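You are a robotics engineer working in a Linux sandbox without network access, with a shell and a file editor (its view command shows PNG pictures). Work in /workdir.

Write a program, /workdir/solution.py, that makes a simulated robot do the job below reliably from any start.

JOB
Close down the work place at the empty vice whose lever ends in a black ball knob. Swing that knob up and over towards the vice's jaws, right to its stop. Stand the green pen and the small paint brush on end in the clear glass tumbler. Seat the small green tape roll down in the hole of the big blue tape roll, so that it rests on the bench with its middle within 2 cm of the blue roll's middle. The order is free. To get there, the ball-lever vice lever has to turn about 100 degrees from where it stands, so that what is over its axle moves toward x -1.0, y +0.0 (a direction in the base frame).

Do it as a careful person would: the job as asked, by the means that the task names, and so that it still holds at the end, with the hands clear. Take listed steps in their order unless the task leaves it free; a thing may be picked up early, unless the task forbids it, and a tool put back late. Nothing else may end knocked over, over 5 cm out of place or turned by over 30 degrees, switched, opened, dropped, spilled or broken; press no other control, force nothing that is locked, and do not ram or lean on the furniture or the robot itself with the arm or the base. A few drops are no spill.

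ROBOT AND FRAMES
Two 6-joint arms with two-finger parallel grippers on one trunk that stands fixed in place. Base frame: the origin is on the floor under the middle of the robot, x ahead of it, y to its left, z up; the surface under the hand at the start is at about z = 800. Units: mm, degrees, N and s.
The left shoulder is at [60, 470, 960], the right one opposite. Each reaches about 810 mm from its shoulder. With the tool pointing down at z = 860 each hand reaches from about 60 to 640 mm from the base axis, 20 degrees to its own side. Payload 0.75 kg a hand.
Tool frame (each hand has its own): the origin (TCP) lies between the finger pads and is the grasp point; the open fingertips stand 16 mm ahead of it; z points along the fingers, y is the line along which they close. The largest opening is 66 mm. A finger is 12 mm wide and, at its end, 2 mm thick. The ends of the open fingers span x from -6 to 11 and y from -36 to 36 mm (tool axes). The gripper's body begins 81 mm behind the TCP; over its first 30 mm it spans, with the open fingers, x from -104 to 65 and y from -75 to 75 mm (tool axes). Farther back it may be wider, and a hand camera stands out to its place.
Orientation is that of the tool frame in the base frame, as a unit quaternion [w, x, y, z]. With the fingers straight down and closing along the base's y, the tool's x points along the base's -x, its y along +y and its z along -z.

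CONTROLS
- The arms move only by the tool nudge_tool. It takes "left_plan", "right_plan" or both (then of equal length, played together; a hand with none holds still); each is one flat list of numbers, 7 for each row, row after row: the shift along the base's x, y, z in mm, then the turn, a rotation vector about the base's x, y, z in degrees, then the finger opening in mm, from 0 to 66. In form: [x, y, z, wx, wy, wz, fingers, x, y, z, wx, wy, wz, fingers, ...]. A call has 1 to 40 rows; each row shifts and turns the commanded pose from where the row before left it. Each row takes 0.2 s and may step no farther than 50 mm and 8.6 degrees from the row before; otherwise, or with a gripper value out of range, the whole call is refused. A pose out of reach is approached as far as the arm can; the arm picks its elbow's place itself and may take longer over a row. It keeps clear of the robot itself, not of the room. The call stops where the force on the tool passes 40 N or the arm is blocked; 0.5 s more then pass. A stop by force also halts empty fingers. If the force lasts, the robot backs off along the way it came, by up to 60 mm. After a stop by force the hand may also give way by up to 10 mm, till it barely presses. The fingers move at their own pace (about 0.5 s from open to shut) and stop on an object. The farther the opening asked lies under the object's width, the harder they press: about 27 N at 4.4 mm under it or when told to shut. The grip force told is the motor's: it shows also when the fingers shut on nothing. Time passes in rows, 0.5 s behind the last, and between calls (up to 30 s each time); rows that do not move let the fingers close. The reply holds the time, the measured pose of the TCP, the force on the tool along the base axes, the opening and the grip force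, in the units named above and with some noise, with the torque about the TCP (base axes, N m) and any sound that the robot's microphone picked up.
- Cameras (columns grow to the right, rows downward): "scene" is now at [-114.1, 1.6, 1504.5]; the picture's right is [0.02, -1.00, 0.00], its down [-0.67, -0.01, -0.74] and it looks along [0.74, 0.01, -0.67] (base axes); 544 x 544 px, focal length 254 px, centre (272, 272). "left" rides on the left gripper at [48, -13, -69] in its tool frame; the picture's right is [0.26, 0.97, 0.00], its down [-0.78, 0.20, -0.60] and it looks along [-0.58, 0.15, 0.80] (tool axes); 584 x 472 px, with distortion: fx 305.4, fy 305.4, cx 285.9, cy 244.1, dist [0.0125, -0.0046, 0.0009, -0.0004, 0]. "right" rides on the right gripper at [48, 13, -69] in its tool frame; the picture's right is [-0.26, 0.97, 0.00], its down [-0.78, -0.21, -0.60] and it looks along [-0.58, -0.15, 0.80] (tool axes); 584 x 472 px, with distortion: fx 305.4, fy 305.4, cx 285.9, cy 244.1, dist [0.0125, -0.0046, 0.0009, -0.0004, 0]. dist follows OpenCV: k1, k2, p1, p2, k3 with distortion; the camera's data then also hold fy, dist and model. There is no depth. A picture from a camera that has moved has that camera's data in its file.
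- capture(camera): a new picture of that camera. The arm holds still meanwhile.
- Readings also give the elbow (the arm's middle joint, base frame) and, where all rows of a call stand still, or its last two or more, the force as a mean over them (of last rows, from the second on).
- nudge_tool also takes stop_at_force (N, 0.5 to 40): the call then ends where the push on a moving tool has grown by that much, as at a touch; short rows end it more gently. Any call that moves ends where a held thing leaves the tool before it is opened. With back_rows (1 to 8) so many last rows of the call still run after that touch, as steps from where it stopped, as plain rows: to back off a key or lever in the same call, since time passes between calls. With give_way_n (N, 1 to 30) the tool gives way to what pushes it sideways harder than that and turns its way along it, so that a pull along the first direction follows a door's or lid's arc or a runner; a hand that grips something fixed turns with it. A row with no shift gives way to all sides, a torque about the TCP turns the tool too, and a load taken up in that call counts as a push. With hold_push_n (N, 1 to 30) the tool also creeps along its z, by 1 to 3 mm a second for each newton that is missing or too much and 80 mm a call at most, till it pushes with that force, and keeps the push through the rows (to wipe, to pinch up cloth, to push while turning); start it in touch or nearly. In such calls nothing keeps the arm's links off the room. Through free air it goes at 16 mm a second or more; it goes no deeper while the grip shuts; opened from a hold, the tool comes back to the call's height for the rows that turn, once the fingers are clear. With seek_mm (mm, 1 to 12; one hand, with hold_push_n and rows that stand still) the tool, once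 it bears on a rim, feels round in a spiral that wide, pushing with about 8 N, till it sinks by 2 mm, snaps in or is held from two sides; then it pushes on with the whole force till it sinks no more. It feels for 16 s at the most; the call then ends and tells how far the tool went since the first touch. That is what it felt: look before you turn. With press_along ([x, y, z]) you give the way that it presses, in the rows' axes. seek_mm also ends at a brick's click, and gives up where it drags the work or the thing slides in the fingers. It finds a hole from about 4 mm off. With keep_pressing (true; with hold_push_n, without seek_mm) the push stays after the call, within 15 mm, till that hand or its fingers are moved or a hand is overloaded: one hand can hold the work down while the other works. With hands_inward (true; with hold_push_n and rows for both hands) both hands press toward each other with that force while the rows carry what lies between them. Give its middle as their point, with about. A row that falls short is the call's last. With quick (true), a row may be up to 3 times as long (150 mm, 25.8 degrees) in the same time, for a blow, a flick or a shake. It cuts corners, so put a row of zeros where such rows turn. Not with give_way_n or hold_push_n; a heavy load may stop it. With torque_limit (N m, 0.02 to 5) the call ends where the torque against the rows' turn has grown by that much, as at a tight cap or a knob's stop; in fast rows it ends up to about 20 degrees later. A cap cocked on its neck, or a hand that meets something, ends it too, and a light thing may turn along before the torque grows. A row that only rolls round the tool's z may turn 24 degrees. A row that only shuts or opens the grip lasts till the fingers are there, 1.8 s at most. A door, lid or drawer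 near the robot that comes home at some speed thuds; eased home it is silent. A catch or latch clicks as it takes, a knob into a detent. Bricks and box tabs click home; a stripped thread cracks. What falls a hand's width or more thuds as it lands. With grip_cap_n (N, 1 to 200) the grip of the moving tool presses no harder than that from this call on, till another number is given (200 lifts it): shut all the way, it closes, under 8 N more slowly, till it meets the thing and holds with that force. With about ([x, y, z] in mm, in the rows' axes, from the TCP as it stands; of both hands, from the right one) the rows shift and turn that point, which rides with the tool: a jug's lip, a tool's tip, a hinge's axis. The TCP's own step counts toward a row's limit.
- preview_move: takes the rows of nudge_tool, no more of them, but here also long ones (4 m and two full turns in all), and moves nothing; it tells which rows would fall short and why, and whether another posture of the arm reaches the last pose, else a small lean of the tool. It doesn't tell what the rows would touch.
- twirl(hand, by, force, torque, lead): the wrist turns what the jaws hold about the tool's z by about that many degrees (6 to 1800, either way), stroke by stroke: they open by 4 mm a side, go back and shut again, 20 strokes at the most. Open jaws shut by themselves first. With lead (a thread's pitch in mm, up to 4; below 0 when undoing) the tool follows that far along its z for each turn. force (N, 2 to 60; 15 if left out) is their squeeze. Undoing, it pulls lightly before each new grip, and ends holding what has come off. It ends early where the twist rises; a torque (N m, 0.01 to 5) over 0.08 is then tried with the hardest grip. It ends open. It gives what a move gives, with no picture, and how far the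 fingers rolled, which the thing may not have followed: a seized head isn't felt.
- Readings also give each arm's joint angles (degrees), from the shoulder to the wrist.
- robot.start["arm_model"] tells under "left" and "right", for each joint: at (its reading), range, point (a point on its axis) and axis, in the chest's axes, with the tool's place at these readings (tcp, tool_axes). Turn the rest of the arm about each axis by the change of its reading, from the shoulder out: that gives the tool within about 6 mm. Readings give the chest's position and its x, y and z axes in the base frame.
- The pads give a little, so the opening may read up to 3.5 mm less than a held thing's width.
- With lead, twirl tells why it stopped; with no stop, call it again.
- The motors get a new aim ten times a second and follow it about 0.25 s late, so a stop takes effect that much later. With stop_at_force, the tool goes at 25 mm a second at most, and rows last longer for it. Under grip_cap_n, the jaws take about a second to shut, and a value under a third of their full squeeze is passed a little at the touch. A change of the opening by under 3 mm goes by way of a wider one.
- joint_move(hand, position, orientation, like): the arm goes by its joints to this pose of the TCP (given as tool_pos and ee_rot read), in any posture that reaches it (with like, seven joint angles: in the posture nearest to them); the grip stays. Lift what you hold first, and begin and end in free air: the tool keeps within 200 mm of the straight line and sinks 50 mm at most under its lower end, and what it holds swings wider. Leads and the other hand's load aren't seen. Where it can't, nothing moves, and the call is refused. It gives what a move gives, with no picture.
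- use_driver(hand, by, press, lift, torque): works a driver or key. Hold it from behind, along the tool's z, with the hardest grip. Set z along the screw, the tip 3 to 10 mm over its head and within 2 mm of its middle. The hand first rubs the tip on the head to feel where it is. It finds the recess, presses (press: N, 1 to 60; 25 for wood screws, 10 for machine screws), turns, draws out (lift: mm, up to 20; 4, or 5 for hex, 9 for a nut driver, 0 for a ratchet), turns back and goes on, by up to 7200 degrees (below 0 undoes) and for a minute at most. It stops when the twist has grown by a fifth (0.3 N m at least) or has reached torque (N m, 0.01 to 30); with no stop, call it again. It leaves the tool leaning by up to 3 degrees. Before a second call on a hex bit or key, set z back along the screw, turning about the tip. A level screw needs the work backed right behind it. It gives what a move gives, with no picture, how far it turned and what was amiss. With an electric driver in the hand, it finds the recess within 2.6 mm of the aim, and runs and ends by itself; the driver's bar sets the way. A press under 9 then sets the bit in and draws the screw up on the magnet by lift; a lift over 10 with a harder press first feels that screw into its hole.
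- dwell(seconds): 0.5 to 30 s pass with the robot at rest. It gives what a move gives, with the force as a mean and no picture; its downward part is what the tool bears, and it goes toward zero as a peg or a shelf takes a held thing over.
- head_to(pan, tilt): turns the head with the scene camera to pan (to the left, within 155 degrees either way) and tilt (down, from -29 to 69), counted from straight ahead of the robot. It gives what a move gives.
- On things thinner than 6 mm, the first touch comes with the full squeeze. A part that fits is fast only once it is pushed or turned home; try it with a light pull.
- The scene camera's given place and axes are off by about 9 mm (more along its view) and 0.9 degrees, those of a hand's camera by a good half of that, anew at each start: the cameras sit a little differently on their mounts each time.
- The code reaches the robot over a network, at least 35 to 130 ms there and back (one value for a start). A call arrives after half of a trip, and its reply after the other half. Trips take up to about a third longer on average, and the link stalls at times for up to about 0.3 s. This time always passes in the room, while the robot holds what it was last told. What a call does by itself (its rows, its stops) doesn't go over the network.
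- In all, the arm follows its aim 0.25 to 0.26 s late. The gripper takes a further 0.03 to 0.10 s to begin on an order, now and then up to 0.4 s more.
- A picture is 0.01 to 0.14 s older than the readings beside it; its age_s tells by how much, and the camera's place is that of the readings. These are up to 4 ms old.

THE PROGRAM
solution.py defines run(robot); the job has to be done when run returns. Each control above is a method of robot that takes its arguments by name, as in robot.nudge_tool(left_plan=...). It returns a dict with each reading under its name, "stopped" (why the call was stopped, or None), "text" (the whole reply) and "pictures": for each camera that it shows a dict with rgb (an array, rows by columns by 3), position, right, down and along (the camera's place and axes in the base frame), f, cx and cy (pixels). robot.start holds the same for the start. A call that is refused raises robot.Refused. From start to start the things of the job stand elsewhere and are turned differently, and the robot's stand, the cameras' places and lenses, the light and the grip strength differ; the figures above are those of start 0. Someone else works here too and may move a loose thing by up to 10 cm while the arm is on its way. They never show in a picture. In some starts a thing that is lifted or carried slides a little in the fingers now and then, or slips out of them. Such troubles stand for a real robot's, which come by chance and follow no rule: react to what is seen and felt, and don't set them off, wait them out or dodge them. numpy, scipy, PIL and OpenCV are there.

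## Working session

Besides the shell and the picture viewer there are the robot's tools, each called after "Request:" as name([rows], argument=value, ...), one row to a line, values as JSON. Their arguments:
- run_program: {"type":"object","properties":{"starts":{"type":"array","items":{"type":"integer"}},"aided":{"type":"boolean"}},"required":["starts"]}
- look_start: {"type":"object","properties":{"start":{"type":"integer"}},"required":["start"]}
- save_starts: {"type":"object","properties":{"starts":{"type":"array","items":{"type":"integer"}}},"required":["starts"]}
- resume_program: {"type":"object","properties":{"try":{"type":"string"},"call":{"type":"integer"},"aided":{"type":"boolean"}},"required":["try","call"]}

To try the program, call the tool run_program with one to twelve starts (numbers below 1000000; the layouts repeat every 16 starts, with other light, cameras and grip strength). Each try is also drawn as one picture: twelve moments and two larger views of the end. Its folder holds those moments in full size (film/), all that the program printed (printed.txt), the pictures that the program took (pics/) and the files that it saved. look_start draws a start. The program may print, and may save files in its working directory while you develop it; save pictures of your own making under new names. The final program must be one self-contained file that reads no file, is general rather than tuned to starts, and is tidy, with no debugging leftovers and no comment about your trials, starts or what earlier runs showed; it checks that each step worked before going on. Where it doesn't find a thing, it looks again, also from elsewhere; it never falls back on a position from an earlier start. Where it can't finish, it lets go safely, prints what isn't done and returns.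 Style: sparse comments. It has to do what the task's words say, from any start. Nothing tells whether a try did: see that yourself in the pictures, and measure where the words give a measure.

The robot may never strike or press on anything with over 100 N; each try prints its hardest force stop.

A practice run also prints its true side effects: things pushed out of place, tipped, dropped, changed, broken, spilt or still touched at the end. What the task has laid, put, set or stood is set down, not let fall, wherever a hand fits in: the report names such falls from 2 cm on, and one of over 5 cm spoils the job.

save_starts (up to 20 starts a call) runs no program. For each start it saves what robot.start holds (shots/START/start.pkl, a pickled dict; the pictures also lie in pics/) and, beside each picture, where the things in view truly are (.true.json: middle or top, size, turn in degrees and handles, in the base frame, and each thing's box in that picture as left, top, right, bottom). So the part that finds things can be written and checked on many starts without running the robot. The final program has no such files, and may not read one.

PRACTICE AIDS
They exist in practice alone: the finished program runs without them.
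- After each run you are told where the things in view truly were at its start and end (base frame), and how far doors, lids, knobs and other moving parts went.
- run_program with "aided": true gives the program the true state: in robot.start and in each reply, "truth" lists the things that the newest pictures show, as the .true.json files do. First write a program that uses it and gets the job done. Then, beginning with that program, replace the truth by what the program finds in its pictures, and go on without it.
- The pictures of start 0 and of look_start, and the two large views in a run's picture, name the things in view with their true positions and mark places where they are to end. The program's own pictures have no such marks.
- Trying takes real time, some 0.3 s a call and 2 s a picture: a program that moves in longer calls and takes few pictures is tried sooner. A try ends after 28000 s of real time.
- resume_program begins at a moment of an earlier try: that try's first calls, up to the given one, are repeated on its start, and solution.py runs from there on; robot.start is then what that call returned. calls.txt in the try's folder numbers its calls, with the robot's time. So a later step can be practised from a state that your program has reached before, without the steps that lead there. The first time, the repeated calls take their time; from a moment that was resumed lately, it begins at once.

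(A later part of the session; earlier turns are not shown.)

```bash
cd /workdir && cat dev/p1.py dev/p2.py
```

```text
"""Closes down the work place: tape roll into tape roll, brush and pen into the tumbler, vice lever over."""
import cv2
import numpy as np
from scipy import ndimage, sparse
from scipy.optimize import least_squares
from scipy.sparse.linalg import spsolve
from scipy.spatial import KDTree
from scipy.spatial.transform import Rotation

BENCH = 800.0
UP = np.array([0.0, 0.0, 1.0])
DOWN = np.diag([-1.0, 1.0, -1.0])
OPEN = 66.0
TIP = 16.0
JOINTS = [0, 1, 3, 4, 5, 6]
DEPTH = 81.0  # of the tumbler, from its rim to its floor
LEVER = 197.0  # from axle to knob
LEVER_OPEN, LEVER_REGRIP, LEVER_SHUT = 35.3, 63.0, 135.3  # its angles over the bench
LEVER_BEYOND = 12.0  # the stop is felt for that much past shut


class Trouble(Exception):
    """A step did not go as planned."""


# ---------------------------------------------------------------- geometry

def turn(vector):
    vector = np.asarray(vector, float)
    return Rotation.from_rotvec(np.radians(vector).reshape(-1, 3)).as_matrix().reshape(vector.shape + (3,))


def turn_of(matrix):
    return np.degrees(Rotation.from_matrix(matrix).as_rotvec())


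def unit(v):
    v = np.asarray(v, float)
    return v / np.linalg.norm(v, axis=-1, keepdims=True)


def norm(v):
    return np.linalg.norm(v, axis=-1)


def heading(yaw):
    a = np.radians(yaw)
    return np.stack([np.cos(a), np.sin(a), np.zeros_like(a)], -1)


def bearing(v):
    return np.degrees(np.arctan2(v[..., 1], v[..., 0]))


def lever_line(angle):
    a = np.radians(angle)
    return np.stack([np.cos(a), np.zeros_like(a), np.sin(a)], -1)


def attitude(yaw, pitch=0.0):
    """Fingers down, the camera looking towards yaw, then swung up that way by pitch."""
    yaw, pitch = np.broadcast_arrays(np.asarray(yaw, float), np.asarray(pitch, float))
    return turn(yaw[..., None] * UP) @ turn(pitch[..., None] * [0, -1, 0]) @ DOWN


def apply(R, v):
    return np.einsum('...ij,...j->...i', R, v)


def cross_matrix(v):
    return np.cross(np.eye(3), np.asarray(v)[..., None, :])


def in_parts(function, batch, size=1500):
    """The function of a large batch, worked out in little memory."""
    return np.concatenate([function(batch[k:k + size]) for k in range(0, len(batch), size)])


def grid(*axes):
    return [a.ravel() for a in np.meshgrid(*axes, indexing='ij')]


class Chain:
    """Kinematics of one arm; all methods take batches."""

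    def __init__(self, model, chest):
        self.axes = unit(np.array(model['axis'])[JOINTS])
        self.points = np.array(model['point'])[JOINTS] + chest
        self.tcp, self.tool = np.array(model['tcp']) + chest, np.array(model['tool_axes']).T
        self.tcp, self.tool, self.axes, self.points = self.frames(-np.array(model['at'])[JOINTS])
        self.low, self.high = np.array(model['range'])[JOINTS].T

    def frames(self, q):
        R, t, axes, points = np.eye(3), np.zeros(np.shape(q)[:-1] + (3,)), [], []
        for j, (axis, point) in enumerate(zip(self.axes, self.points)):
            step = turn(q[..., j, None] * axis)
            t = t + apply(R, point - step @ point)
            R = R @ step
            axes.append(R @ axis)
            points.append(R @ point + t)
        return R @ self.tcp + t, R @ self.tool, np.stack(axes, -2), np.stack(points, -2)

    def pose(self, q):
        return self.frames(q)[:2]

    def solve(self, p, R):
        """Joint angles with the elbow up and the wrist bent down; NaN where out of reach."""
        shoulder, elbow, wrist = self.points[[1, 2, 4]]
        upper, fore = elbow - shoulder, wrist - elbow
        a, b = norm(upper), norm(fore)
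        d = p - R @ (self.tool.T @ (self.tcp - wrist)) - shoulder
        reach = (norm(d) ** 2 - a * a - b * b) / (2 * a * b)
        bend = np.arccos(np.clip(reach, -1, 1))
        rise = np.arctan2(d[..., 2], norm(d[..., :2])) + np.arctan2(b * np.sin(bend), a + b * np.cos(bend))
        q = np.zeros(d.shape[:-1] + (6,))
        q[..., 0] = bearing(d) * self.axes[0, 2]
        q[..., 1] = np.degrees(np.arctan2(upper[2], upper[0]) - rise)
        q[..., 2] = np.degrees(np.arctan2(fore[2], fore[0]) - rise + bend) - q[..., 1]
        basis = np.c_[self.axes[3], self.axes[4], np.cross(self.axes[3], self.axes[4])]
        M = basis.T @ self.tool @ np.swapaxes(self.pose(q)[1], -1, -2) @ R @ self.tool.T @ basis
        q[..., 3] = np.degrees(np.arctan2(M[..., 1, 0], -M[..., 2, 0]))
        q[..., 4] = np.degrees(np.arccos(np.clip(M[..., 0, 0], -1, 1)))
        q[..., 5] = np.degrees(np.arctan2(M[..., 0, 1], M[..., 0, 2])) * np.sign(self.axes[3] @ self.axes[5])
        return np.where(np.abs(reach)[..., None] < 1, q, np.nan)


# ---------------------------------------------------------------- pictures

FINGER = np.array([[x, y, z] for xs, ys, z in [((-6, 6), (0, 2), TIP), ((-25, 26), (0, 27), -40), ((-30, 20), (0, 27), -55)]
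                   for x in xs for y in ys], float)


class Packed:
    """An image kept in one byte a pixel."""

    def __init__(self, image):
        self.low, self.step = np.float32(image.min()), np.float32(np.ptp(image) / 255 + 1e-9)
        self.levels = np.uint8((image - self.low) / self.step + 0.5)

    def whole(self):
        return self.low + self.step * self.levels

    def at(self, pixels):
        return self.low + self.step * lookup(self.levels, pixels, borderMode=cv2.BORDER_REPLICATE)


class View:
    """A picture with the pose of its camera: origin C and axes R (right, down, along)."""

    def __init__(self, picture, arm=None, distance=300):
        rgb = np.asarray(picture['rgb'], np.float32)
        self.grey = cv2.cvtColor(rgb.astype(np.uint8), cv2.COLOR_RGB2GRAY)
        self.f, self.centre = float(picture['f']), np.array([picture['cx'], picture['cy']], np.float32)
        self.dist = np.array(picture.get('dist', np.zeros(5)), float)
        self.C = np.array(picture['position'], float)
        self.R = Rotation.from_matrix(np.c_[picture['right'], picture['down'], picture['along']]).as_matrix()
        self.told = self.C, self.R
        self.arm = arm
        self.free = np.ones_like(self.grey)
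        r, g, b = np.moveaxis(cv2.GaussianBlur(rgb, (0, 0), 0.6), 2, 0)
        blue = (b - r) / (b + r + 25)
        top = np.percentile(blue, 90)
        light = (r + g + b) / 3
        gain = 110 / np.clip(np.median(light[blue > top - 0.1]), 70, 150)
        blue -= np.clip(top - 0.37, -0.03, 0.1)
        warm = -blue * (b + r + 25) * gain
        looks = dict(blue=blue, green=np.clip((g - np.maximum(r, b)) * gain / 30, 0, 1), tan=np.clip(warm / 40 + 0.25, 0, 1),
                     solid=np.minimum(warm / 35, 0), dark=np.clip(1.7 - light * gain / 50, 0, 1),
                     shade=-np.log(light * gain + 10) / 0.4,
                     mat=cv2.erode(((blue > 0.18) & (g > r + 0.2 * (b - r)) & (g < b)).astype(np.float32), None))
        if distance < 250:
            looks = {look: cv2.GaussianBlur(image, (0, 0), 300 / distance - 0.6) for look, image in looks.items()}
        self.looks = {look: Packed(image) for look, image in looks.items()}
        if arm:
            tool = self.R @ arm.mount[1].T
            self.q = arm.chain.solve(self.C - tool @ arm.mount[0], tool)
        self.place(np.zeros(6))

    def place(self, slack):
        C, R = self.arm.camera(self.q) if self.arm else self.told
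        self.C, self.R, self.slack = C + slack[:3], turn(slack[3:]) @ R, slack

    def pixels(self, local):
        depth = np.maximum(local[..., 2], 1e-3)
        x, y = np.clip(local[..., 0] / depth, -9, 9), np.clip(local[..., 1] / depth, -9, 9)
        k1, k2, p1, p2, _ = self.dist.tolist()
        r = np.minimum(x * x + y * y, 3)
        scale = 1 + k1 * r + k2 * r * r
        return self.centre + self.f * np.stack([x * scale + 2 * p1 * x * y + p2 * (r + 2 * x * x),
                                                y * scale + 2 * p2 * x * y + p1 * (r + 2 * y * y)], -1)

    def project(self, points):
        return self.pixels((points - self.C).astype(np.float32) @ self.R.astype(np.float32))

    def flat(self, pixels):
        scaled = ((np.asarray(pixels, float) - self.centre) / self.f).reshape(-1, 1, 2)
        return cv2.undistortPoints(scaled, np.eye(3), self.dist).reshape(-1, 2)

    def rays(self, pixels):
        flat = self.flat(pixels)
        return unit(np.c_[flat, np.ones(len(flat))] @ self.R.T)

    def onto(self, pixels, z):
        rays = self.rays(pixels)
        return self.C + rays * ((z - self.C[2]) / np.minimum(rays[:, 2], -1e-3))[:, None]

    def at(self, look, points):
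        """How much the points have that look; NaN outside the picture and behind the fingers."""
        pixels = self.project(points)
        return np.where(lookup(self.free, pixels), self.looks[look].at(pixels), np.float32('nan'))


def lookup(image, pixels, **border):
    flat = pixels.reshape(-1, 2).astype(np.float32)
    padded = np.zeros((len(flat) // 1024 + 1, 1024, 2), np.float32)
    padded.reshape(-1, 2)[:len(flat)] = flat
    values = cv2.remap(image, padded, None, cv2.INTER_LINEAR, **border)
    return values.ravel()[:len(flat)].reshape(pixels.shape[:-1])


def finger_corners(views):
    """Pixels of the two fingertips' near corners, from pictures that differ only in the background."""
    finger = np.percentile([v.looks['blue'].whole() for v in views], 75, axis=0)
    limit = np.percentile(finger, 80) * 0.55
    labels, _ = ndimage.label(ndimage.binary_opening(finger < limit, iterations=1))
    corners = []
    for inward in (1, -1):
        rim = labels[200:, :3] if inward > 0 else labels[200:, -3:]
        rows, columns = np.nonzero(labels == np.bincount(rim[rim > 0]).argmax())
        own = inward * (columns - labels.shape[1] / 2) < 0
        rows, columns = rows[own], columns[own]
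        best = np.argsort(rows - 0.7 * inward * columns)[:2]
        corners.append([columns[best].mean() + 0.5 * inward, rows[best].mean() - 1])
    return np.array(corners)


def match_features(views):
    sift = cv2.SIFT_create(contrastThreshold=0.012, enable_precise_upscale=True)
    spots, marks = [], []
    for v in views:
        keys, d = sift.detectAndCompute(v.grey, ndimage.binary_erosion(v.free, iterations=4).astype(np.uint8))
        spots.append(v.flat([k.pt for k in keys]))
        marks.append(np.sqrt(d / d.sum(1, keepdims=True)))
    first = np.cumsum([0] + [len(s) for s in spots])
    links = []
    for i, j in zip(*np.triu_indices(len(views), 1)):
        alike = marks[i] @ marks[j].T
        best = alike.argmax(1)
        second, top = 1 - np.partition(alike, -2, axis=1)[:, -2:].T
        good = np.nonzero((alike.argmax(0)[best] == np.arange(len(best))) & (top < 0.6 * second))[0]
        links.append(np.c_[first[i] + good, first[j] + best[good]])
    return np.repeat(np.arange(len(views)), np.diff(first)), np.vstack(spots), np.vstack(links)


def meet(origins, rays, tolerance):
    """The point nearest to most of the rays, and by what angle each misses it."""
    across = np.eye(3) - rays[:, :, None] * rays[:, None, :]
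    weight = np.ones(len(rays))
    for _ in range(5):
        M = across * weight[:, None, None]
        point = np.linalg.solve(M.sum(0) + 1e-9 * np.eye(3), apply(M, origins).sum(0))
        miss = norm(unit(point - origins) - rays)
        weight = 1 / (1 + (2 * miss / tolerance) ** 2)
    return point, miss


def landmarks(views, owner, spots, links, tolerance):
    """Points seen in three or more views: their places, and (spot, point) for each sighting."""
    C, R = np.array([v.C for v in views])[owner], np.array([v.R for v in views])[owner]
    rays = unit(apply(R, np.c_[spots, np.ones(len(spots))]))
    a, b = links.T
    links = links[np.abs((unit(np.cross(rays[a], C[b] - C[a])) * rays[b]).sum(1)) < tolerance]
    graph = sparse.coo_matrix((np.ones(len(links)), links.T), shape=(len(spots),) * 2)
    group = sparse.csgraph.connected_components(graph, directed=False)[1]
    points, sightings = [], []
    for g in np.nonzero(np.bincount(group) >= 3)[0]:
        members = np.nonzero(group == g)[0]
        point, miss = meet(C[members], rays[members], tolerance)
        members = members[miss < tolerance]
        if len(set(owner[members])) >= 3 and np.ptp(rays[members], axis=0).max() > 0.15 \
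                and abs(point[2] - BENCH - 110) < 160 and norm(point - C[members]).min() > 80:
            sightings += [(m, len(points)) for m in members]
            points.append(point)
    if len(points) < 40:
        raise Trouble('too few landmarks to calibrate the arms')
    return np.array(points), np.array(sightings)


def calibrate(views, arms, features, tolerances, anchors=()):
    """Bundle adjustment of each arm's joint offsets, footing and camera mount.

    Anchors are landmarks of known height: (place, [(view, spot), ...])."""
    owner, spots, links = features
    count, size = len(views), len(ERROR_SPREAD)
    spread = np.concatenate([np.tile(ERROR_SPREAD, len(arms))] + [np.repeat((0.4, 0.1) if v.arm else (12, 1), 3) for v in views])
    state = np.concatenate([arm.error for arm in arms] + [v.slack for v in views])
    own_part = size * len(arms)

    def settle():
        """Poses the views from the state; returns how their poses change with it."""
        chain = np.c_[np.zeros((6 * count, own_part)), np.eye(6 * count)]
        for k, arm in enumerate(arms):
            arm.error = state[size * k:size * (k + 1)]
            index = [i for i, v in enumerate(views) if v.arm is arm]
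            for i, slope in zip(index, arm.camera_slopes(np.array([views[i].q for i in index]))):
                chain[6 * i:6 * i + 6, size * k:size * (k + 1)] = slope
        for v, slack in zip(views, state[own_part:].reshape(-1, 6)):
            v.place(slack)
        return sparse.csr_matrix(chain)

    settle()
    for tolerance in tolerances:
        points, sightings = landmarks(views, owner, spots, links, tolerance)
        cam, spot, which = owner[sightings[:, 0]], spots[sightings[:, 0]], sightings[:, 1]
        plain = len(points)
        for place, seen in anchors:
            cam, spot = np.r_[cam, [i for i, _ in seen]], np.vstack([spot, [s for _, s in seen]])
            which, points = np.r_[which, [len(points)] * len(seen)], np.vstack([points, place])
        given, anchored = points, np.outer(np.arange(len(points)) >= plain, UP)
        columns = np.c_[6 * cam[:, None] + np.arange(6), 6 * count + 3 * which[:, None] + np.arange(3)]
        for _ in range(6):
            chain = settle()
            C, R = np.array([v.C for v in views])[cam], np.array([v.R for v in views])[cam]
            local = apply(np.swapaxes(R, 1, 2), points[which] - C)
            flat = local[:, :2] / local[:, 2:]
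            miss = flat - spot
            weight = np.where(which < plain, 500, 1200) / np.sqrt(1 + (norm(miss) * 4 / tolerance) ** 2)
            D = np.concatenate([np.tile(np.eye(2), (len(flat), 1, 1)), -flat[:, :, None]], 2)
            by_point = D @ np.swapaxes(R, 1, 2) * (weight / local[:, 2])[:, None, None]
            J = np.concatenate([-by_point, np.radians(by_point @ cross_matrix(points[which] - C)), by_point], 2)
            A = sparse.csr_matrix((J.ravel(), (np.repeat(np.arange(2 * len(J)), 9), np.repeat(columns, 2, 0).ravel())))
            A = A @ sparse.block_diag([chain, sparse.identity(points.size)])
            H, pull = np.diag(spread ** -2.0), state / spread ** 2
            for k, arm in enumerate(arms):
                part = slice(size * k + 12, size * (k + 1))
                misfit = arm.corner_misfit(state[part])
                slope = np.array([arm.corner_misfit(state[part] + 0.01 * e) - misfit for e in np.eye(6)]) / 0.01
                H[part, part] += slope @ slope.T
                pull[part] += slope @ misfit
            hold = (1e-4 + anchored * 3 / (1 + (points - given) ** 2 / 4)).ravel()
            H = A.T @ A + sparse.block_diag([H, sparse.diags(hold)])
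            step = spsolve(H.tocsc(), A.T @ (miss * weight[:, None]).ravel() + np.r_[pull, hold * (points - given).ravel()])
            state, points = state - step[:len(state)], points - step[len(state):].reshape(-1, 3)
    settle()
```

```bash
cd /workdir && cat dev/p2b.py dev/debug.py dev/feel.py dev/ed.py
```

```text
# ---------------------------------------------------------------- finding things

GLIMPSE = 0.1  # the least share of a template that must be in sight


def ring(look, on, off, other=None, count=20):
    return [(look, *[r * heading(a) for r in (on, off, other or off)]) for a in np.arange(count) * 360 / count]


def flanks(look, outline):
    return [(look, [u, side * (w - 2), 0], *[[u, side * (w + 2), 0]] * 2) for u, w in outline for side in (-1, 1)]


def bone(first, last, aside, radius):
    return [[u, aside, 0, radius] for u in np.linspace(first, last, int((last - first) / 12) + 2)]


def across(look, on, off, sides):
    return [(look, [on, w, 0], *[[off, w, 0]] * 2) for w in sides]


class Shape:
    """A template, in whose cells one point has a look that two others lack, and a rough solid."""

    def __init__(self, name, height, enough, cells, wall=None, spheres=(), core=None, holds=(), span=(), width=0):
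        self.name, self.z, self.enough, self.size = name, BENCH + height, enough, len(cells)
        self.cells = {look: np.array([c[1:] for c in cells if c[0] == look], float) for look in sorted({c[0] for c in cells})}
        self.points = np.array([c[2] for c in cells], float)
        self.wall, self.core, self.holds, self.span, self.width = wall, core, holds, span, width
        self.spheres = np.array(spheres, float)

    def facing(self, view, p, R):
        """Round things show the same outline from all sides."""
        along = unit(p - view.C)
        axis = np.broadcast_to(R[..., 0], along.shape) if self is PEN else unit(np.cross(view.R[:, 1], along))
        side = unit(np.cross(along, axis))
        return np.stack([axis, side, np.cross(axis, side)], -1)

    def evidence(self, view, p, R):
        """Summed contrast and number of cells in sight, for a batch of poses."""
        if self in (PEN, BALL) and isinstance(view, View):
            R = self.facing(view, p, R)
        total = seen = 0
        for look, cells in self.cells.items():
            points = p[:, None] + cells.reshape(-1, 3) @ np.swapaxes(R, -1, -2)
            if self is TUMBLER and isinstance(view, View):
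                rim = points[:, ::3]
                aside = 3.5 * unit(np.cross(np.cross(UP, rim - p[:, None]), rim - view.C))
                points = np.stack([rim, rim + aside, rim - aside], 2)
            on, a, b = np.moveaxis([view.at(one, points).reshape(len(p), -1, 3) for one in look.split(' or ')], 3, 0)
            contrast = np.clip((on - np.maximum(a, b)).max(0), -0.3, 1)
            total, seen = total + np.nansum(contrast, 1), seen + np.isfinite(contrast).sum(1)
        return total, seen

    def in_sight(self, view, p, R):
        return self.evidence(view, p[None], R)[1][0] / self.size

    def score(self, views, p, R):
        total, seen = 0, 0.2 * self.size
        for v in views:
            found, counted = self.evidence(v, p, R)
            weight = np.minimum(300 / norm(v.C - p), 1.5) ** 2
            total, seen = total + weight * found, seen + weight * counted
        return total / seen


# Long things lie along their own x. Holds are (where the lower end is, where to grip, how poor a hold it is);
# the span is where they can be gripped just to be laid elsewhere.
GREEN_ROLL = Shape('green roll', 19, 0.5, ring('green', 22.3, 18.3) + ring('green', 28, 12, count=10), wall=(23.8, 7.2),
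                   spheres=[[*22 * heading(a)[:2], -9.5, 10.5] for a in range(0, 360, 20)], width=14.4)
BLUE_ROLL = Shape('blue roll', 25, 0.4, ring('tan', 39.3, 43, 47, 36) + ring('solid', 39.3, 47, 10, 10), wall=(47, 9))
TUMBLER = Shape('tumbler', 92, 0.3, ring('solid or shade', 38, 34.5, 41.5, 48), wall=(38, 1.5))
PEN = Shape('pen', 4.5, 0.45, flanks('green', [(u, 4) for u in range(-55, 56, 10)])
            + across('green', 60.5, 65, (-2, 0, 2)) + across('green', -60.5, -65, (-2, 0, 2))
            + [('solid', [u, 0, 0], [u, 4, 0], [u, -4, 0]) for u in (67, 70)],
            spheres=bone(-59, 69, 0, 4.5), core='green', holds=[(73, -50, 0), (-63, 52, 0.3)], span=range(-50, 56, 15), width=8)
BRUSH = Shape('brush', 7, 0.45, flanks('tan', [(-42, 10), (-30, 11.3), (-17, 10), (-8, 8.5), (0, 7.5), (15, 10), (22, 13), (30, 15.7)])
              + flanks('solid', [(48, 17), (72, 17.5), (95, 18)]) + across('tan', -49.5, -54.5, (-1, 1))
              + across('tan', 35, 39.5, (-8, 8)) + across('dark', 67, 61, (-8, 8)) + across('solid', 99.5, 104.5, (-8, 8)),
              spheres=bone(-43, 20, 0, 10) + bone(26, 96, -11, 7) + bone(32, 96, 0, 7) + bone(26, 96, 11, 7),
              core='tan', holds=[(102, -2, 0), (102, -27, 2)], span=(-30, -2, 46, 58), width=22)
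BALL = Shape('ball knob', 203, 0.44, ring('dark', 14, 19, 23, 16) + ring('shade', 14, 19, 23, 16), spheres=[[0, 0, 0, 17]], width=33)


class Thing:
    def __init__(self, shape, p, R=np.eye(3), score=1.0):
        self.shape, self.p, self.R, self.score = shape, p, R, score

    @property
    def sure(self):
        return self.score >= self.shape.enough

    def spheres(self):
        return np.c_[self.p + self.shape.spheres[:, :3] @ self.R.T, self.shape.spheres[:, 3]]

    def distance(self, points):
        if self.shape.wall:
            (radius, half), d = self.shape.wall, points - self.p
            return np.hypot(np.maximum(np.abs(norm(d[..., :2]) - radius) - half, 0), np.maximum(d[..., 2], 0))
        spheres = self.spheres()
        distance, nearest = KDTree(spheres[:, :3]).query(points, distance_upper_bound=90)
        return np.minimum(distance, 90) - np.r_[spheres[:, 3], 0][nearest]


class Mosaic:
    """The pictures blended on a level plane."""
    STEP = 1.5

    def __init__(self, views, looks, z, low, high):
        self.low = np.array(low, float)
        x, y = np.meshgrid(*[np.arange(a, b, self.STEP, np.float32) for a, b in zip(low, high)])
        self.points = np.stack([x, y, np.full_like(x, z)], -1)
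        self.looks = {look: in_parts(lambda rows: self.blend(views, look, rows), self.points, 60) for look in looks}

    @staticmethod
    def blend(views, look, points):
        total, weights = 0, 1e-6
        for v in views:
            value = v.at(look, points)
            weight = (300 / norm(points - v.C)) ** 3 * np.isfinite(value)
            total, weights = total + weight * np.nan_to_num(value), weights + weight
        return np.where(weights > 1e-5, total / weights, np.nan).astype(np.float32)

    def at(self, look, points):
        return lookup(self.looks[look], (points[..., :2] - self.low) / self.STEP, borderValue=np.nan)


def climb(score, middle, spread, rounds=10, count=160):
    """Cross-entropy search for the best parameters near middle."""
    draws = np.random.default_rng(0)
    middle, cover = np.array(middle, float), np.diag(np.square(spread, dtype=float))
    for _ in range(rounds):
        tries = draws.multivariate_normal(middle, cover, count)
        best = tries[np.argsort(-score(tries))[:count // 8]]
        cover = 0.7 * (best - middle).T @ (best - middle) / len(best) + 0.15 * cover
        middle = best.mean(0)
    return middle, score(middle[None])[0]


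def refine(thing, views, spread=(2.5, 2.5, 4), trust=0.0):
    """The best match near the thing; trust is what each square millimetre away from it costs."""
    shape = thing.shape
    views = [v for v in views if shape.in_sight(v, thing.p, thing.R) > GLIMPSE]
    if not views:
        return Thing(shape, thing.p, thing.R, 0)
    best, score = climb(lambda t: shape.score(views, t[:, :3], turn(t[:, 3:] * UP) @ thing.R) - trust * norm(t[:, :3] - thing.p) ** 2,
                        np.r_[thing.p, 0], [*spread, spread[0] if shape.core else 1e-3])
    R = turn(best[3] * UP) @ thing.R
    if shape is PEN and shape.score(views, best[None, :3], R * [-1, -1, 1])[0] > score:
        R = R * [-1, -1, 1]
    return Thing(shape, best[:3], R, score)


def anchor(thing, views):
    """The thing as a landmark of known height."""
    shown = [(i, v) for i, v in enumerate(views) if v.arm and thing.shape.in_sight(v, thing.p, thing.R) > 0.95]
    fits = [(i, v, refine(thing, [v], (1.5, 1.5, 1e-3))) for i, v in shown]
    return np.r_[thing.p[:2], thing.shape.z], [(i, v.flat(v.project(fit.p))[0]) for i, v, fit in fits if fit.sure]


def best_match(shape, views, places, yaws, scores):
    """The best of the few most promising places, after refining each. A sure match shows in two views at least."""
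    found, scores = [], scores.copy()
    for _ in range(4):
        k = scores.argmax()
        thing = refine(Thing(shape, places[k].astype(float), turn(yaws[k] * UP)), views)
        second = np.sort([0] + [shape.score([v], thing.p[None], thing.R)[0] for v in views])[-2]
        found.append(Thing(shape, thing.p, thing.R, min(thing.score, max(1.6 * second, 0.7 * shape.enough))))
        scores[norm(places - places[k]) < 25] = -np.inf
    return max(found, key=lambda thing: thing.score)


def best_ball(views, places):
    return best_match(BALL, views, places, np.zeros(len(places)), in_parts(lambda part: BALL.score(views, part, np.eye(3)), places))


def search(shape, views, low, high, z=None):
    """The best match of a shape, as it lies or stands on the bench, between two corners."""
    if shape is BALL:
        return best_ball(views, np.c_[tuple(grid(*[np.arange(a, b, 5.0) for a, b in zip(low, high)], [z or shape.z]))])
    plan = Mosaic(views, set(' or '.join(shape.cells).split(' or ')), z or shape.z, np.array(low) - 60, np.array(high) + 60)
    places, yaws = plan.points[40:-40, 40:-40].reshape(-1, 3), np.zeros(1)
    if shape.core:
        likely = np.argsort(-np.nan_to_num(plan.at(shape.core, places)))[:len(places) // 25]
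        places, yaws = places[np.sort(likely)[::2]], np.arange(0, 360, 4)
    scores = np.array([in_parts(lambda part: shape.evidence(plan, part, R)[0], places) for R in turn(yaws[:, None] * UP)])
    return best_match(shape, views, places, yaws[scores.argmax(0)], scores.max(0))


def search_knob(views, axle):
    """The best match of the knob on its arc."""
    angle, outward, aside = grid(np.arange(LEVER_OPEN - 6, LEVER_SHUT + 15, 1.2), *[np.arange(-16, 17, 4)] * 2)
    return best_ball(views, axle + (LEVER + outward[:, None]) * lever_line(angle) + aside[:, None] * [0, 1, 0])


def standing(t, tumbler, end):
    """Poses from rows of: the foot (from the middle of the tumbler's floor), where the rim is crossed, and the roll."""
    foot = tumbler.p + t[:, :3] - DEPTH * UP
    down = unit(foot - tumbler.p - t[:, 3:5] @ np.eye(2, 3))
    side = unit(np.cross(heading(t[:, 5]), down))
    R = np.stack([down, side, np.cross(down, side)], -1) * [np.sign(end), np.sign(end), 1]
    return foot - abs(end) * down, R


def search_tumbler(shape, views, tumbler):
    """The best match of a long thing standing in the tumbler."""
    draws, found = np.random.default_rng(0), []
    for end in sorted({hold[0] for hold in shape.holds}):
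        def score(t):
            outside = np.maximum(norm(t[:, :2]) - 33, 0) + np.maximum(norm(t[:, 3:5]) - 35, 0) + np.maximum(np.abs(t[:, 2] - 5) - 12, 0)
            return shape.score(views, *standing(t, tumbler, end)) - 0.03 * outside

        lean = draws.uniform(0, 360, 6000)
        tries = np.c_[draws.uniform(-28, 28, (6000, 2)), np.zeros(6000), draws.uniform(22, 34, (6000, 1)) * heading(lean)[:, :2],
                      lean + draws.normal(0, 15, 6000)]
        for start in tries[np.argsort(-in_parts(score, tries))[:4]]:
            best, value = climb(score, start, [4, 4, 4, 3, 3, 15], rounds=14)
            p, R = standing(best[None], tumbler, end)
            found.append(Thing(shape, p[0], R[0], value))
    return max(found, key=lambda thing: thing.score)


# ---------------------------------------------------------------- obstacles

class Room:
    """The things of the job, the vice, and the heights of all else: what hides the blue mat from every side."""
    STEP, LOW, SIZE = 6.0, np.array([90.0, -840.0, BENCH]), (140, 281, 70)
    VICE = [(-352, -148, 15, 49), (-150, 45, 25, 30)]  # boxes about the axle: from x, to x, half width, top

    def __init__(self, views, things):
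        self.things = things
        x, y, self.levels = [self.LOW[k] + self.STEP * np.arange(n) for k, n in enumerate(self.SIZE)]
        points = np.stack(np.meshgrid(x, y, self.levels[2:42:2], indexing='ij'), -1)
        self.ground = points[:, :, 0] * [1, 1, 0]
        votes = in_parts(lambda rows: sum(np.nan_to_num(v.at('mat', rows)) * (1 if v.arm else 1.5) for v in views), points, 10)
        clear = votes > np.minimum(1.4, 0.5 * votes.max(2, keepdims=True) + 0.2)
        height = np.where(clear.any(2), clear.argmax(2), 20) * 12.0
        front = np.argmax((height == 0).mean(1) > 0.4) + 2
        height[:front], self.front = 0, x[front]
        for shape, thing in things.items():
            level = self.ground + thing.p * UP
            if shape is not BALL:
                height[norm(level - thing.p) < sum(shape.wall) + 16 if shape.wall else thing.distance(level) < 16] = 0
        self.height = ndimage.grey_closing(ndimage.grey_opening(height, size=2), size=7)
        self.place_vice()

    def place_vice(self):
        """Puts the vice where the knob of its open lever tells."""
        height = self.height.copy()
        self.axle = self.things[BALL].p - LEVER * lever_line(LEVER_OPEN) if BALL in self.things else None
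        for near, far, half, top in self.VICE if BALL in self.things else ():
            x, y, _ = np.moveaxis(self.ground - self.axle, -1, 0)
            height[(x > near) & (x < far) & (np.abs(y) < half)] = self.axle[2] + top - BENCH - 6
        self.field = np.full(self.SIZE, 999, np.float32)
        for level in self.levels[self.levels <= BENCH + height.max() + 9]:
            aside = ndimage.distance_transform_edt((height == 0) | (level > BENCH + height + 9)) * self.STEP
            np.minimum(self.field, np.hypot(np.float32(aside[..., None]), np.float32(self.levels - level)), self.field)

    def distance(self, points, skip=()):
        index = np.moveaxis((points - self.LOW) / self.STEP, -1, 0)
        gap = ndimage.map_coordinates(self.field, index, order=1, mode='nearest')
        for shape, thing in self.things.items():
            if shape not in skip:
                gap = np.minimum(gap, thing.distance(points))
        if BALL in self.things and BALL not in skip:
            gap = np.minimum(gap, rod_distance(points, self.axle, self.things[BALL].p))
        return gap


def rod_distance(points, a, b):
    share = np.clip(((points - a) * (b - a)).sum(-1) / ((b - a) ** 2).sum(-1), 0, 1)
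    return norm(points - a - share[..., None] * (b - a)) - 6


# ================= development logging (not part of the final program)
import functools, pickle, time, traceback
_log = open('dbg.txt', 'w'); _state = dict(calls=0, truth={}, job=None)
np.set_printoptions(precision=1, suppress=True, linewidth=220)
def _say(*a): print('%3d' % _state['calls'], *a, file=_log, flush=True)
def _fmt(v):
    if isinstance(v, Thing): return '<%s %s ax%s s%.2f>' % (v.shape.name, v.p, (v.R[:, 0] * 100).round().astype(int), v.score)
    if isinstance(v, Shape): return v.name
    if isinstance(v, Arm): return v.side
    if isinstance(v, (tuple, list)): return '(' + ' '.join(_fmt(x) for x in v) + ')' if len(v) < 7 else '[%d]' % len(v)
    if isinstance(v, np.ndarray): return str(v) if v.size <= 6 else '#'
    if isinstance(v, float): return '%.2f' % v
    return str(v) if isinstance(v, (int, str, bool, type(None))) else '.'
def _wrap(owner, name, args=True):
    f = getattr(owner, name) if owner else globals()[name]
    @functools.wraps(f)
    def g(*a, **k):
        try: r = f(*a, **k)
        except Exception as e:
            _say(name, 'RAISED', repr(e)[:200]); raise
        _say(name, _fmt(a[1:] if owner else a) if args else '', '->', _fmt(r)); return r
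    setattr(owner, name, g) if owner else globals().__setitem__(name, g)
for _n in ('confirm', 'check_load'): _wrap(Job, _n, False)
for _n in ('pick', 'place', 'is_put', 'swing_lever', 'let_go', 'lay_down'): _wrap(Job, _n)
for _n in ('search', 'search_tumbler', 'search_knob'): _wrap(None, _n, False)
_wrap(Planner, 'picking', False)
_wrap(Arm, 'carried', False)
_NAMES = {'green roll': 'insulating tape', 'blue roll': 'masking tape', 'tumbler': 'tumbler', 'pen': 'green pen', 'brush': 'paint brush'}
_survey = Job.survey
def _sv(self):
    _survey(self); T = _state['truth']
    pairs = [(T[_NAMES[s.name]][0][:2], (t.p + t.R[:, 0] * {'brush': 25, 'pen': 5}.get(s.name, 0))[:2]) for s, t in self.things.items() if _NAMES.get(s.name) in T]
    if len(pairs) > 2:
        a, b = np.array(pairs).transpose(1, 0, 2); A, B = a - a.mean(0), b - b.mean(0)
        Rf = turn(np.degrees(np.arctan2((A[:, 0] * B[:, 1] - A[:, 1] * B[:, 0]).sum(), (A * B).sum())) * UP)
        _state['fit'] = Rf, np.r_[b.mean(0) - Rf[:2, :2] @ a.mean(0), 0]
Job.survey = _sv
_follow = Arm.follow
def _f(self, path, *a, **k):
    try: _follow(self, path, *a, **k)
    finally:
        goal = np.atleast_2d(path)[-1]; r = self.reply
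        name = self.load and _NAMES.get(self.load.shape.name)
        if name in _state['truth'] and _state.get('fit'):
            Rf, tf = _state['fit']; p, R = self.pose(); d = R.T @ (Rf @ np.array(_state['truth'][name][0]) + tf - p) - [0, 0, 11]
            m = self.load.p + self.load.R[:, 0] * {'brush': 25, 'pen': 5}.get(self.load.shape.name, 0) - [0, 0, 11] - (self.load.R[:, 2] * 9.5 if self.load.shape is GREEN_ROLL else 0)
            _say('  HAND', self.load.shape.name, 'true', d.round(), 'pitch %.0f len %.0f' % (np.degrees(np.arctan2(d[2], d[0])), norm(d)), 'model pitch %.0f len %.0f' % (np.degrees(np.arctan2(m[2], m[0])), norm(m)))
        if _state['job'].plan and np.isfinite(goal).all():
            _say('  move', self.side[0], self.pose()[0].round(), 'err', self.pose()[0] - self.pose(goal)[0], 'dq', ((self.q - goal) * 10).round().astype(int), 'F', np.round(r[self.side + '_ft_force']).astype(int), 'o', self.opening, 't', r['clock'])
Arm.follow = _f
_squeeze = Arm.squeeze
def _s(self, *a, **k):
    p = self.pose()[0]; _squeeze(self, *a, **k)
    _say('  squeeze', a, 'o', self.opening, 'gf', self.reply[self.side + '_gripper_force'], 'shift', self.pose()[0] - p)
Arm.squeeze = _s
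class _Robot:
    def __init__(self, robot): self.robot, self.start, self.Refused = robot, robot.start, robot.Refused
    def __getattr__(self, name):
        f = getattr(self.robot, name)
        def g(**k):
            _state['calls'] += 1; r = f(**k)
            if r.get('stopped'): _say('STOPPED', r['stopped'])
            if 'ound' in r.get('text', '') and name != 'capture': _say('TEXT', [l for l in r['text'].split('\n') if 'ound' in l])
            for t in r.get('truth') or []:
                if t['name'] in ('green pen', 'paint brush', 'tumbler', 'insulating tape', 'masking tape', 'ball-lever vice lever'):
                    now = (t['centre'], t.get('tilt'), t.get('yaw'), t.get('foot_top_z'), t.get('now'))
                    if _state['truth'].get(t['name']) != now: _say('  TRUE', t['name'], *now)
                    _state['truth'][t['name']] = now
            return r
        return g
_views = []
_look = Arm.look
def _l(self, *a, **k):
    v = _look(self, *a, **k)
    _views.append(dict(truth=dict(_state['truth']), call=_state['calls'], side=self.side, q=v.q, opening=self.opening, args=a[:1], past=len(a) > 1 and a[1] is not None or k.get('past') is not None, load=self.load and (self.load.shape.name, self.load.p, self.load.R)))
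    return v
Arm.look = _l
_ONLY = None
#ONLY
def run(robot):
    job = _state['job'] = Job(_Robot(robot)); t = time.time()
    try: _ONLY(job) if _ONLY else job.run()
    except Exception: traceback.print_exc(limit=-3); traceback.print_exc(file=_log)
    pickle.dump(dict(views=_views, errors=[a.error for a in job.arms], height=job.plan and job.plan.room.height, things={s.name: (t.p, t.R) for s, t in job.things.items()}, start={k: v for k, v in robot.start.items()}), open('dbg.pkl', 'wb'))
    _say('errors', *[a.error for a in job.arms], 'real %.0f s' % (time.time() - t))
import sys,re,glob,numpy as np
for f in sorted(sum([glob.glob(f'runs/{a}*/dbg.txt') for a in sys.argv[1:]],[])):
    L=open(f).read().split('\n'); k=[i for i,l in enumerate(L) if 'squeeze (66.00,)' in l]
    if not k: continue
    j=k[-1]-1; rows=[]
    while ' move ' in L[j]:
        m=re.search(r'move . \[(.*?)\] err \[(.*?)\].*F \[(.*?)\]',L[j]); rows.insert(0,[np.array(g.split(),float) for g in m.groups()]); j-=1
    t=np.array([-np.sin(np.radians(140)),0,np.cos(np.radians(140))]); p0=rows[0][0]
    seen=[l for l in L[k[-1]:] if 'search_knob' in l][0]; s=np.array(re.search(r'\[(.*?)\]',seen)[1].split(),float)
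    print(f[5:-8].replace('start',''),'gain',*['%.1f'%((b[0]-a[0])@t/3.44) for a,b in zip(rows,rows[1:])],'| lag',*['%.1f'%(-r[1]@t/3.44) for r in rows],'| F',*['%d'%np.linalg.norm(r[2]) for r in rows[-3:]])
def sub(f,a,b):
    f='dev/'+f+'.py'; s=open(f).read(); assert s.count(a)==1,(f,a,s.count(a)); open(f,'w').write(s.replace(a,b))
def cut(f,a,b,new):
    f='dev/'+f+'.py'; s=open(f).read(); assert s.count(a)==1,(f,a,s.count(a)); i=s.index(a); j=s.index(b,i+1) if b else len(s); open(f,'w').write(s[:i]+new+s[j:])
```

```bash
cd /workdir && ls runs | tail -20; grep -n "squeeze" runs/025_start44/dbg.txt | tail -5; tail -45 runs/025_start44/dbg.txt | cut -c1-190
```

```text
024_start25
024_start26
024_start27
024_start28
024_start32
024_start33
024_start36
025_start34
025_start35
025_start37
025_start38
025_start39
025_start40
025_start41
025_start42
025_start43
025_start44
025_start45
025_start49
026_start44
232:335   squeeze (21.6,) o 21.6 gf 0.2 shift [ 0.6 -0.4  0.6]
255:349   squeeze (0,) o 31.1 gf 32.8 shift [0.  0.9 1.9]
257:351   squeeze (66.0,) o 65.9 gf 0.0 shift [-0.6  0.6  1.9]
269:365   squeeze (0,) o 32.1 gf 32.8 shift [-0.8  0.8  0.6]
274:370   squeeze (66.0,) o 65.9 gf 0.1 shift [0.  0.2 3.3]
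366   move r [ 431.  -91. 1028.] err [ 0.3  3.6 -1.8] dq [  2   6   1 -17  -1  12] F [17 26 -7] o 32.1 t 633.2
367   move r [ 425.  -91. 1022.] err [-0.6  3.6 -3.1] dq [  1   4   3 -11  -5   7] F [10 12  4] o 32.1 t 634.8
368   move r [ 421.  -91. 1018.] err [ 0.2  3.8 -2.3] dq [  0   4   2 -13  -7   5] F [11 14  3] o 32.1 t 636.3
369   move r [ 421.  -91. 1017.] err [4.3 4.  2.9] dq [ -3   5  -5 -18  -4   5] F [  8   8 -12] o 32.1 t 638.1
370   squeeze (66.0,) o 65.9 gf 0.1 shift [0.  0.2 3.3]
371   move r [ 364.  -93. 1038.] err [ 1.  -1.3  1.4] dq [-1 -1  4 -9  1  7] F [ 6 15 -4] o 65.9 t 642.0
372   move r [ 334.  -93. 1065.] err [0.5 0.2 2.8] dq [ 0 -2  0 -5  0  7] F [ 3  3 -9] o 65.9 t 644.0
374   move r [ 354. -189. 1058.] err [ 0.7  0.8 -0.6] dq [-1  2  1 -5 -2  5] F [ 2 14 -3] o 65.9 t 646.3
376   move r [ 360.  -11. 1032.] err [-0.8 -0.2  0.3] dq [ 1  1 -3  3  5  1] F [ -2 -17   0] o 65.9 t 649.0
377 search_knob  -> <ball knob [ 418.7  -90.7 1019. ] ax[100   0   0] s0.72>
377 swing_lever () -> None
378   move r [ 253. -479. 1154.] err [2.3 0.3 1.2] dq [ 0  2 -4  1 -3 -6] F [11  1  8] o 65.9 t 655.6
379   move l [417.  67. 929.] err [ 1.8 -0.9  1.2] dq [ 0 -1  0 -2 -5 -3] F [-4  6  2] o 65.9 t 661.0
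381   move l [397.  16. 914.] err [0.6 0.7 1.4] dq [-1 -5  6  0 -6  0] F [0 2 4] o 65.9 t 663.5
383   move l [429.  76. 926.] err [-2.  -1.3 -3. ] dq [ 3  2  2  0 -2 -1] F [-18  18  -6] o 65.9 t 668.0
384 search  -> <blue roll [431.7  61.8 826.5] ax[100   0   0] s0.73>
384 search  -> <green roll [431.4  54.9 822.3] ax[100   0   0] s0.95>
384 is_put (green roll) -> .
384 is_put RAISED Trouble('no place to see the tumbler from')
384 is_put RAISED Trouble('no place to see the tumbler from')
384 is_put RAISED Trouble('no place to see the tumbler from')
384 is_put RAISED Trouble('no place to see the tumbler from')
384 is_put RAISED Trouble('no place to see the tumbler from')
384 is_put RAISED Trouble('no place to see the tumbler from')
384 is_put RAISED Trouble('no place to see the tumbler from')
384 is_put RAISED Trouble('no place to see the tumbler from')
384 is_put RAISED Trouble('no place to see the tumbler from')
384 is_put RAISED Trouble('no place to see the tumbler from')
385   move l [ 264.  476. 1151.] err [-0.8 -0.6  0.4] dq [ 0 -3  1  1 -1 -4] F [10 -2  7] o 65.9 t 674.9
386   move r [ 250. -480. 1153.] err [-1.  -0.7  0.3] dq [-5 -2  1  2  0 -9] F [6 0 5] o 65.9 t 676.5
386 is_put RAISED Trouble('no place to see the tumbler from')
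386 is_put RAISED Trouble('no place to see the tumbler from')
386 is_put RAISED Trouble('no place to see the tumbler from')
386 is_put RAISED Trouble('no place to see the tumbler from')
386 is_put RAISED Trouble('no place to see the tumbler from')
386 is_put RAISED Trouble('no place to see the tumbler from')
386 is_put RAISED Trouble('no place to see the tumbler from')
386 is_put RAISED Trouble('no place to see the tumbler from')
386 is_put RAISED Trouble('no place to see the tumbler from')
386 is_put RAISED Trouble('no place to see the tumbler from')
387   move l [ 265.  476. 1151.] err [ 0.5  0.1 -0.1] dq [-1  2 -1  1  1 -1] F [ -8  -2 -12] o 65.9 t 679.2
388   move r [ 252. -481. 1154.] err [ 0.9 -1.8  1. ] dq [-8  1 -3  3  0 -8] F [-8  2 -7] o 65.9 t 680.8
389   move l [ 265.  477. 1151.] err [0.6 0.6 0.2] dq [ 1  2 -2 -2  1  6] F [7 2 7] o 65.9 t 682.4
390   move r [ 251. -479. 1153.] err [0.2 0.4 0.1] dq [ 2  0  0 -1  0  2] F [ 9 -2  7] o 65.9 t 683.9
390 errors [ 0.1  0.1 -0.1  2.2 -1.4 -3.7 -1.2  3.1  0.8 -0.2  0.  -0.  -4.  -0.5  2.8  0.1  0.3  0. ] [ -1.5   0.1  -0.    2.8   3.1   5.4   1.1  -3.3   2.1   0.2  -0.1  -0.    2.    4.8 -1
```

```bash
cd /workdir && sed -i "s/squeeze (66.00,)/squeeze (66.0,)/" dev/feel.py && python3 dev/feel.py 022 024 025; for d in runs/025_start*; do echo $d; ls $d | tr '\n' ' '; echo; break; done; cat runs/025_start44/printed.txt | head -40
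```

```text
022_13 gain 2.5 1.6 1.0 0.0 | lag -0.2 -0.7 -0.4 0.6 2.5 | F 14 18 24
022_14 gain 2.3 1.0 1.3 -0.2 | lag -0.7 -0.9 0.0 0.8 2.9 | F 15 23 31
022_15 gain 2.3 1.6 0.4 | lag -0.9 -1.2 -0.7 0.8 | F 14 18 28
022_18 gain 2.0 1.9 3.1 0.2 | lag 1.6 1.7 1.7 0.7 2.6 | F 10 10 14
022_19 gain 1.9 2.7 0.2 | lag -0.2 0.0 -0.7 1.1 | F 14 18 23
022_21 gain 2.3 2.9 1.0 0.2 | lag 0.5 0.3 -0.5 0.4 2.2 | F 12 11 22
024_22 gain 2.0 2.7 0.6 | lag 0.4 0.3 -0.1 1.1 | F 13 15 16
024_24 gain 1.9 2.0 2.1 -0.0 | lag 0.6 0.7 0.9 0.6 2.7 | F 10 13 22
024_25 gain 2.2 1.6 1.9 0.0 | lag 0.9 0.8 1.1 1.1 3.2 | F 12 13 28
024_26 gain 1.6 2.0 1.2 1.6 -0.4 | lag 0.8 1.1 1.0 1.8 2.2 4.6 | F 14 17 27
024_28 gain 1.6 2.0 0.8 0.0 | lag -0.8 -0.6 -0.4 0.7 2.6 | F 18 23 38
024_32 gain 1.8 1.7 2.0 0.6 | lag 1.0 1.0 1.4 1.3 2.8 | F 13 10 16
024_36 gain 2.3 1.5 2.0 0.0 | lag 0.2 -0.1 0.6 0.4 2.5 | F 14 18 25
025_34 gain 1.9 1.5 2.0 1.7 0.2 | lag 1.9 2.0 2.4 2.3 2.7 4.6 | F 12 9 24
025_35 gain 2.0 1.6 1.9 0.0 | lag 0.2 0.3 0.6 0.7 2.7 | F 15 13 22
025_37 gain 2.3 2.3 1.0 1.0 0.0 | lag 0.9 0.6 0.3 1.2 2.4 4.2 | F 14 26 29
025_38 gain 2.0 1.8 1.7 0.8 0.0 | lag 1.3 1.2 1.3 1.8 2.7 4.8 | F 11 21 26
025_39 gain 2.3 1.9 1.6 0.0 | lag 0.8 0.6 0.7 1.0 2.9 | F 13 19 26
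025_40 gain 2.0 2.0 2.5 -0.2 | lag 1.4 1.3 1.1 0.8 2.9 | F 11 10 23
025_41 gain 2.0 1.9 1.2 0.0 | lag -0.8 -0.7 -0.5 0.2 2.2 | F 17 24 25
025_42 gain 2.9 1.9 -0.4 | lag -0.8 -1.4 -1.3 0.9 | F 14 12 16
025_43 gain 2.0 2.3 0.8 0.0 | lag 0.3 0.2 0.0 1.0 3.1 | F 12 14 31
025_44 gain 2.5 1.6 0.2 | lag -0.3 -0.8 -0.5 1.4 | F 16 18 16
025_45 gain 2.0 0.2 | lag -0.4 -0.6 1.2 | F 10 9 12
025_49 gain 2.0 2.3 0.2 | lag -1.0 -0.8 -1.2 0.7 | F 15 27 25
runs/025_start34
calls.txt dbg.pkl dbg.txt film film.png pics printed.txt solution.py 
the green roll has moved
the tumbler is not where it seemed to be
the tumbler is not where it seemed to be
no place to see the tumbler from
no place to see the tumbler from
no place to see the tumbler from
no place to see the tumbler from
no place to see the tumbler from
no place to see the tumbler from
no place to see the tumbler from
no place to see the tumbler from
the pen had to be laid elsewhere for a better hold
no place to see the tumbler from
no place to see the tumbler from
no place to see the tumbler from
no place to see the tumbler from
no place to see the tumbler from
no place to see the tumbler from
no place to see the tumbler from
no place to see the tumbler from
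no place to see the tumbler from
no place to see the tumbler from
no place to see the tumbler from
no place to see the tumbler from
no place to see the tumbler from
no place to see the tumbler from
no place to see the tumbler from
no place to see the tumbler from
no place to see the tumbler from
no place to see the tumbler from
no place to see the tumbler from
no place to see the tumbler from
no place to see the tumbler from
no place to see the tumbler from
no place to see the tumbler from
no place to see the tumbler from
no place to see the tumbler from
no place to see the tumbler from
no place to see the tumbler from
no place to see the tumbler from
```

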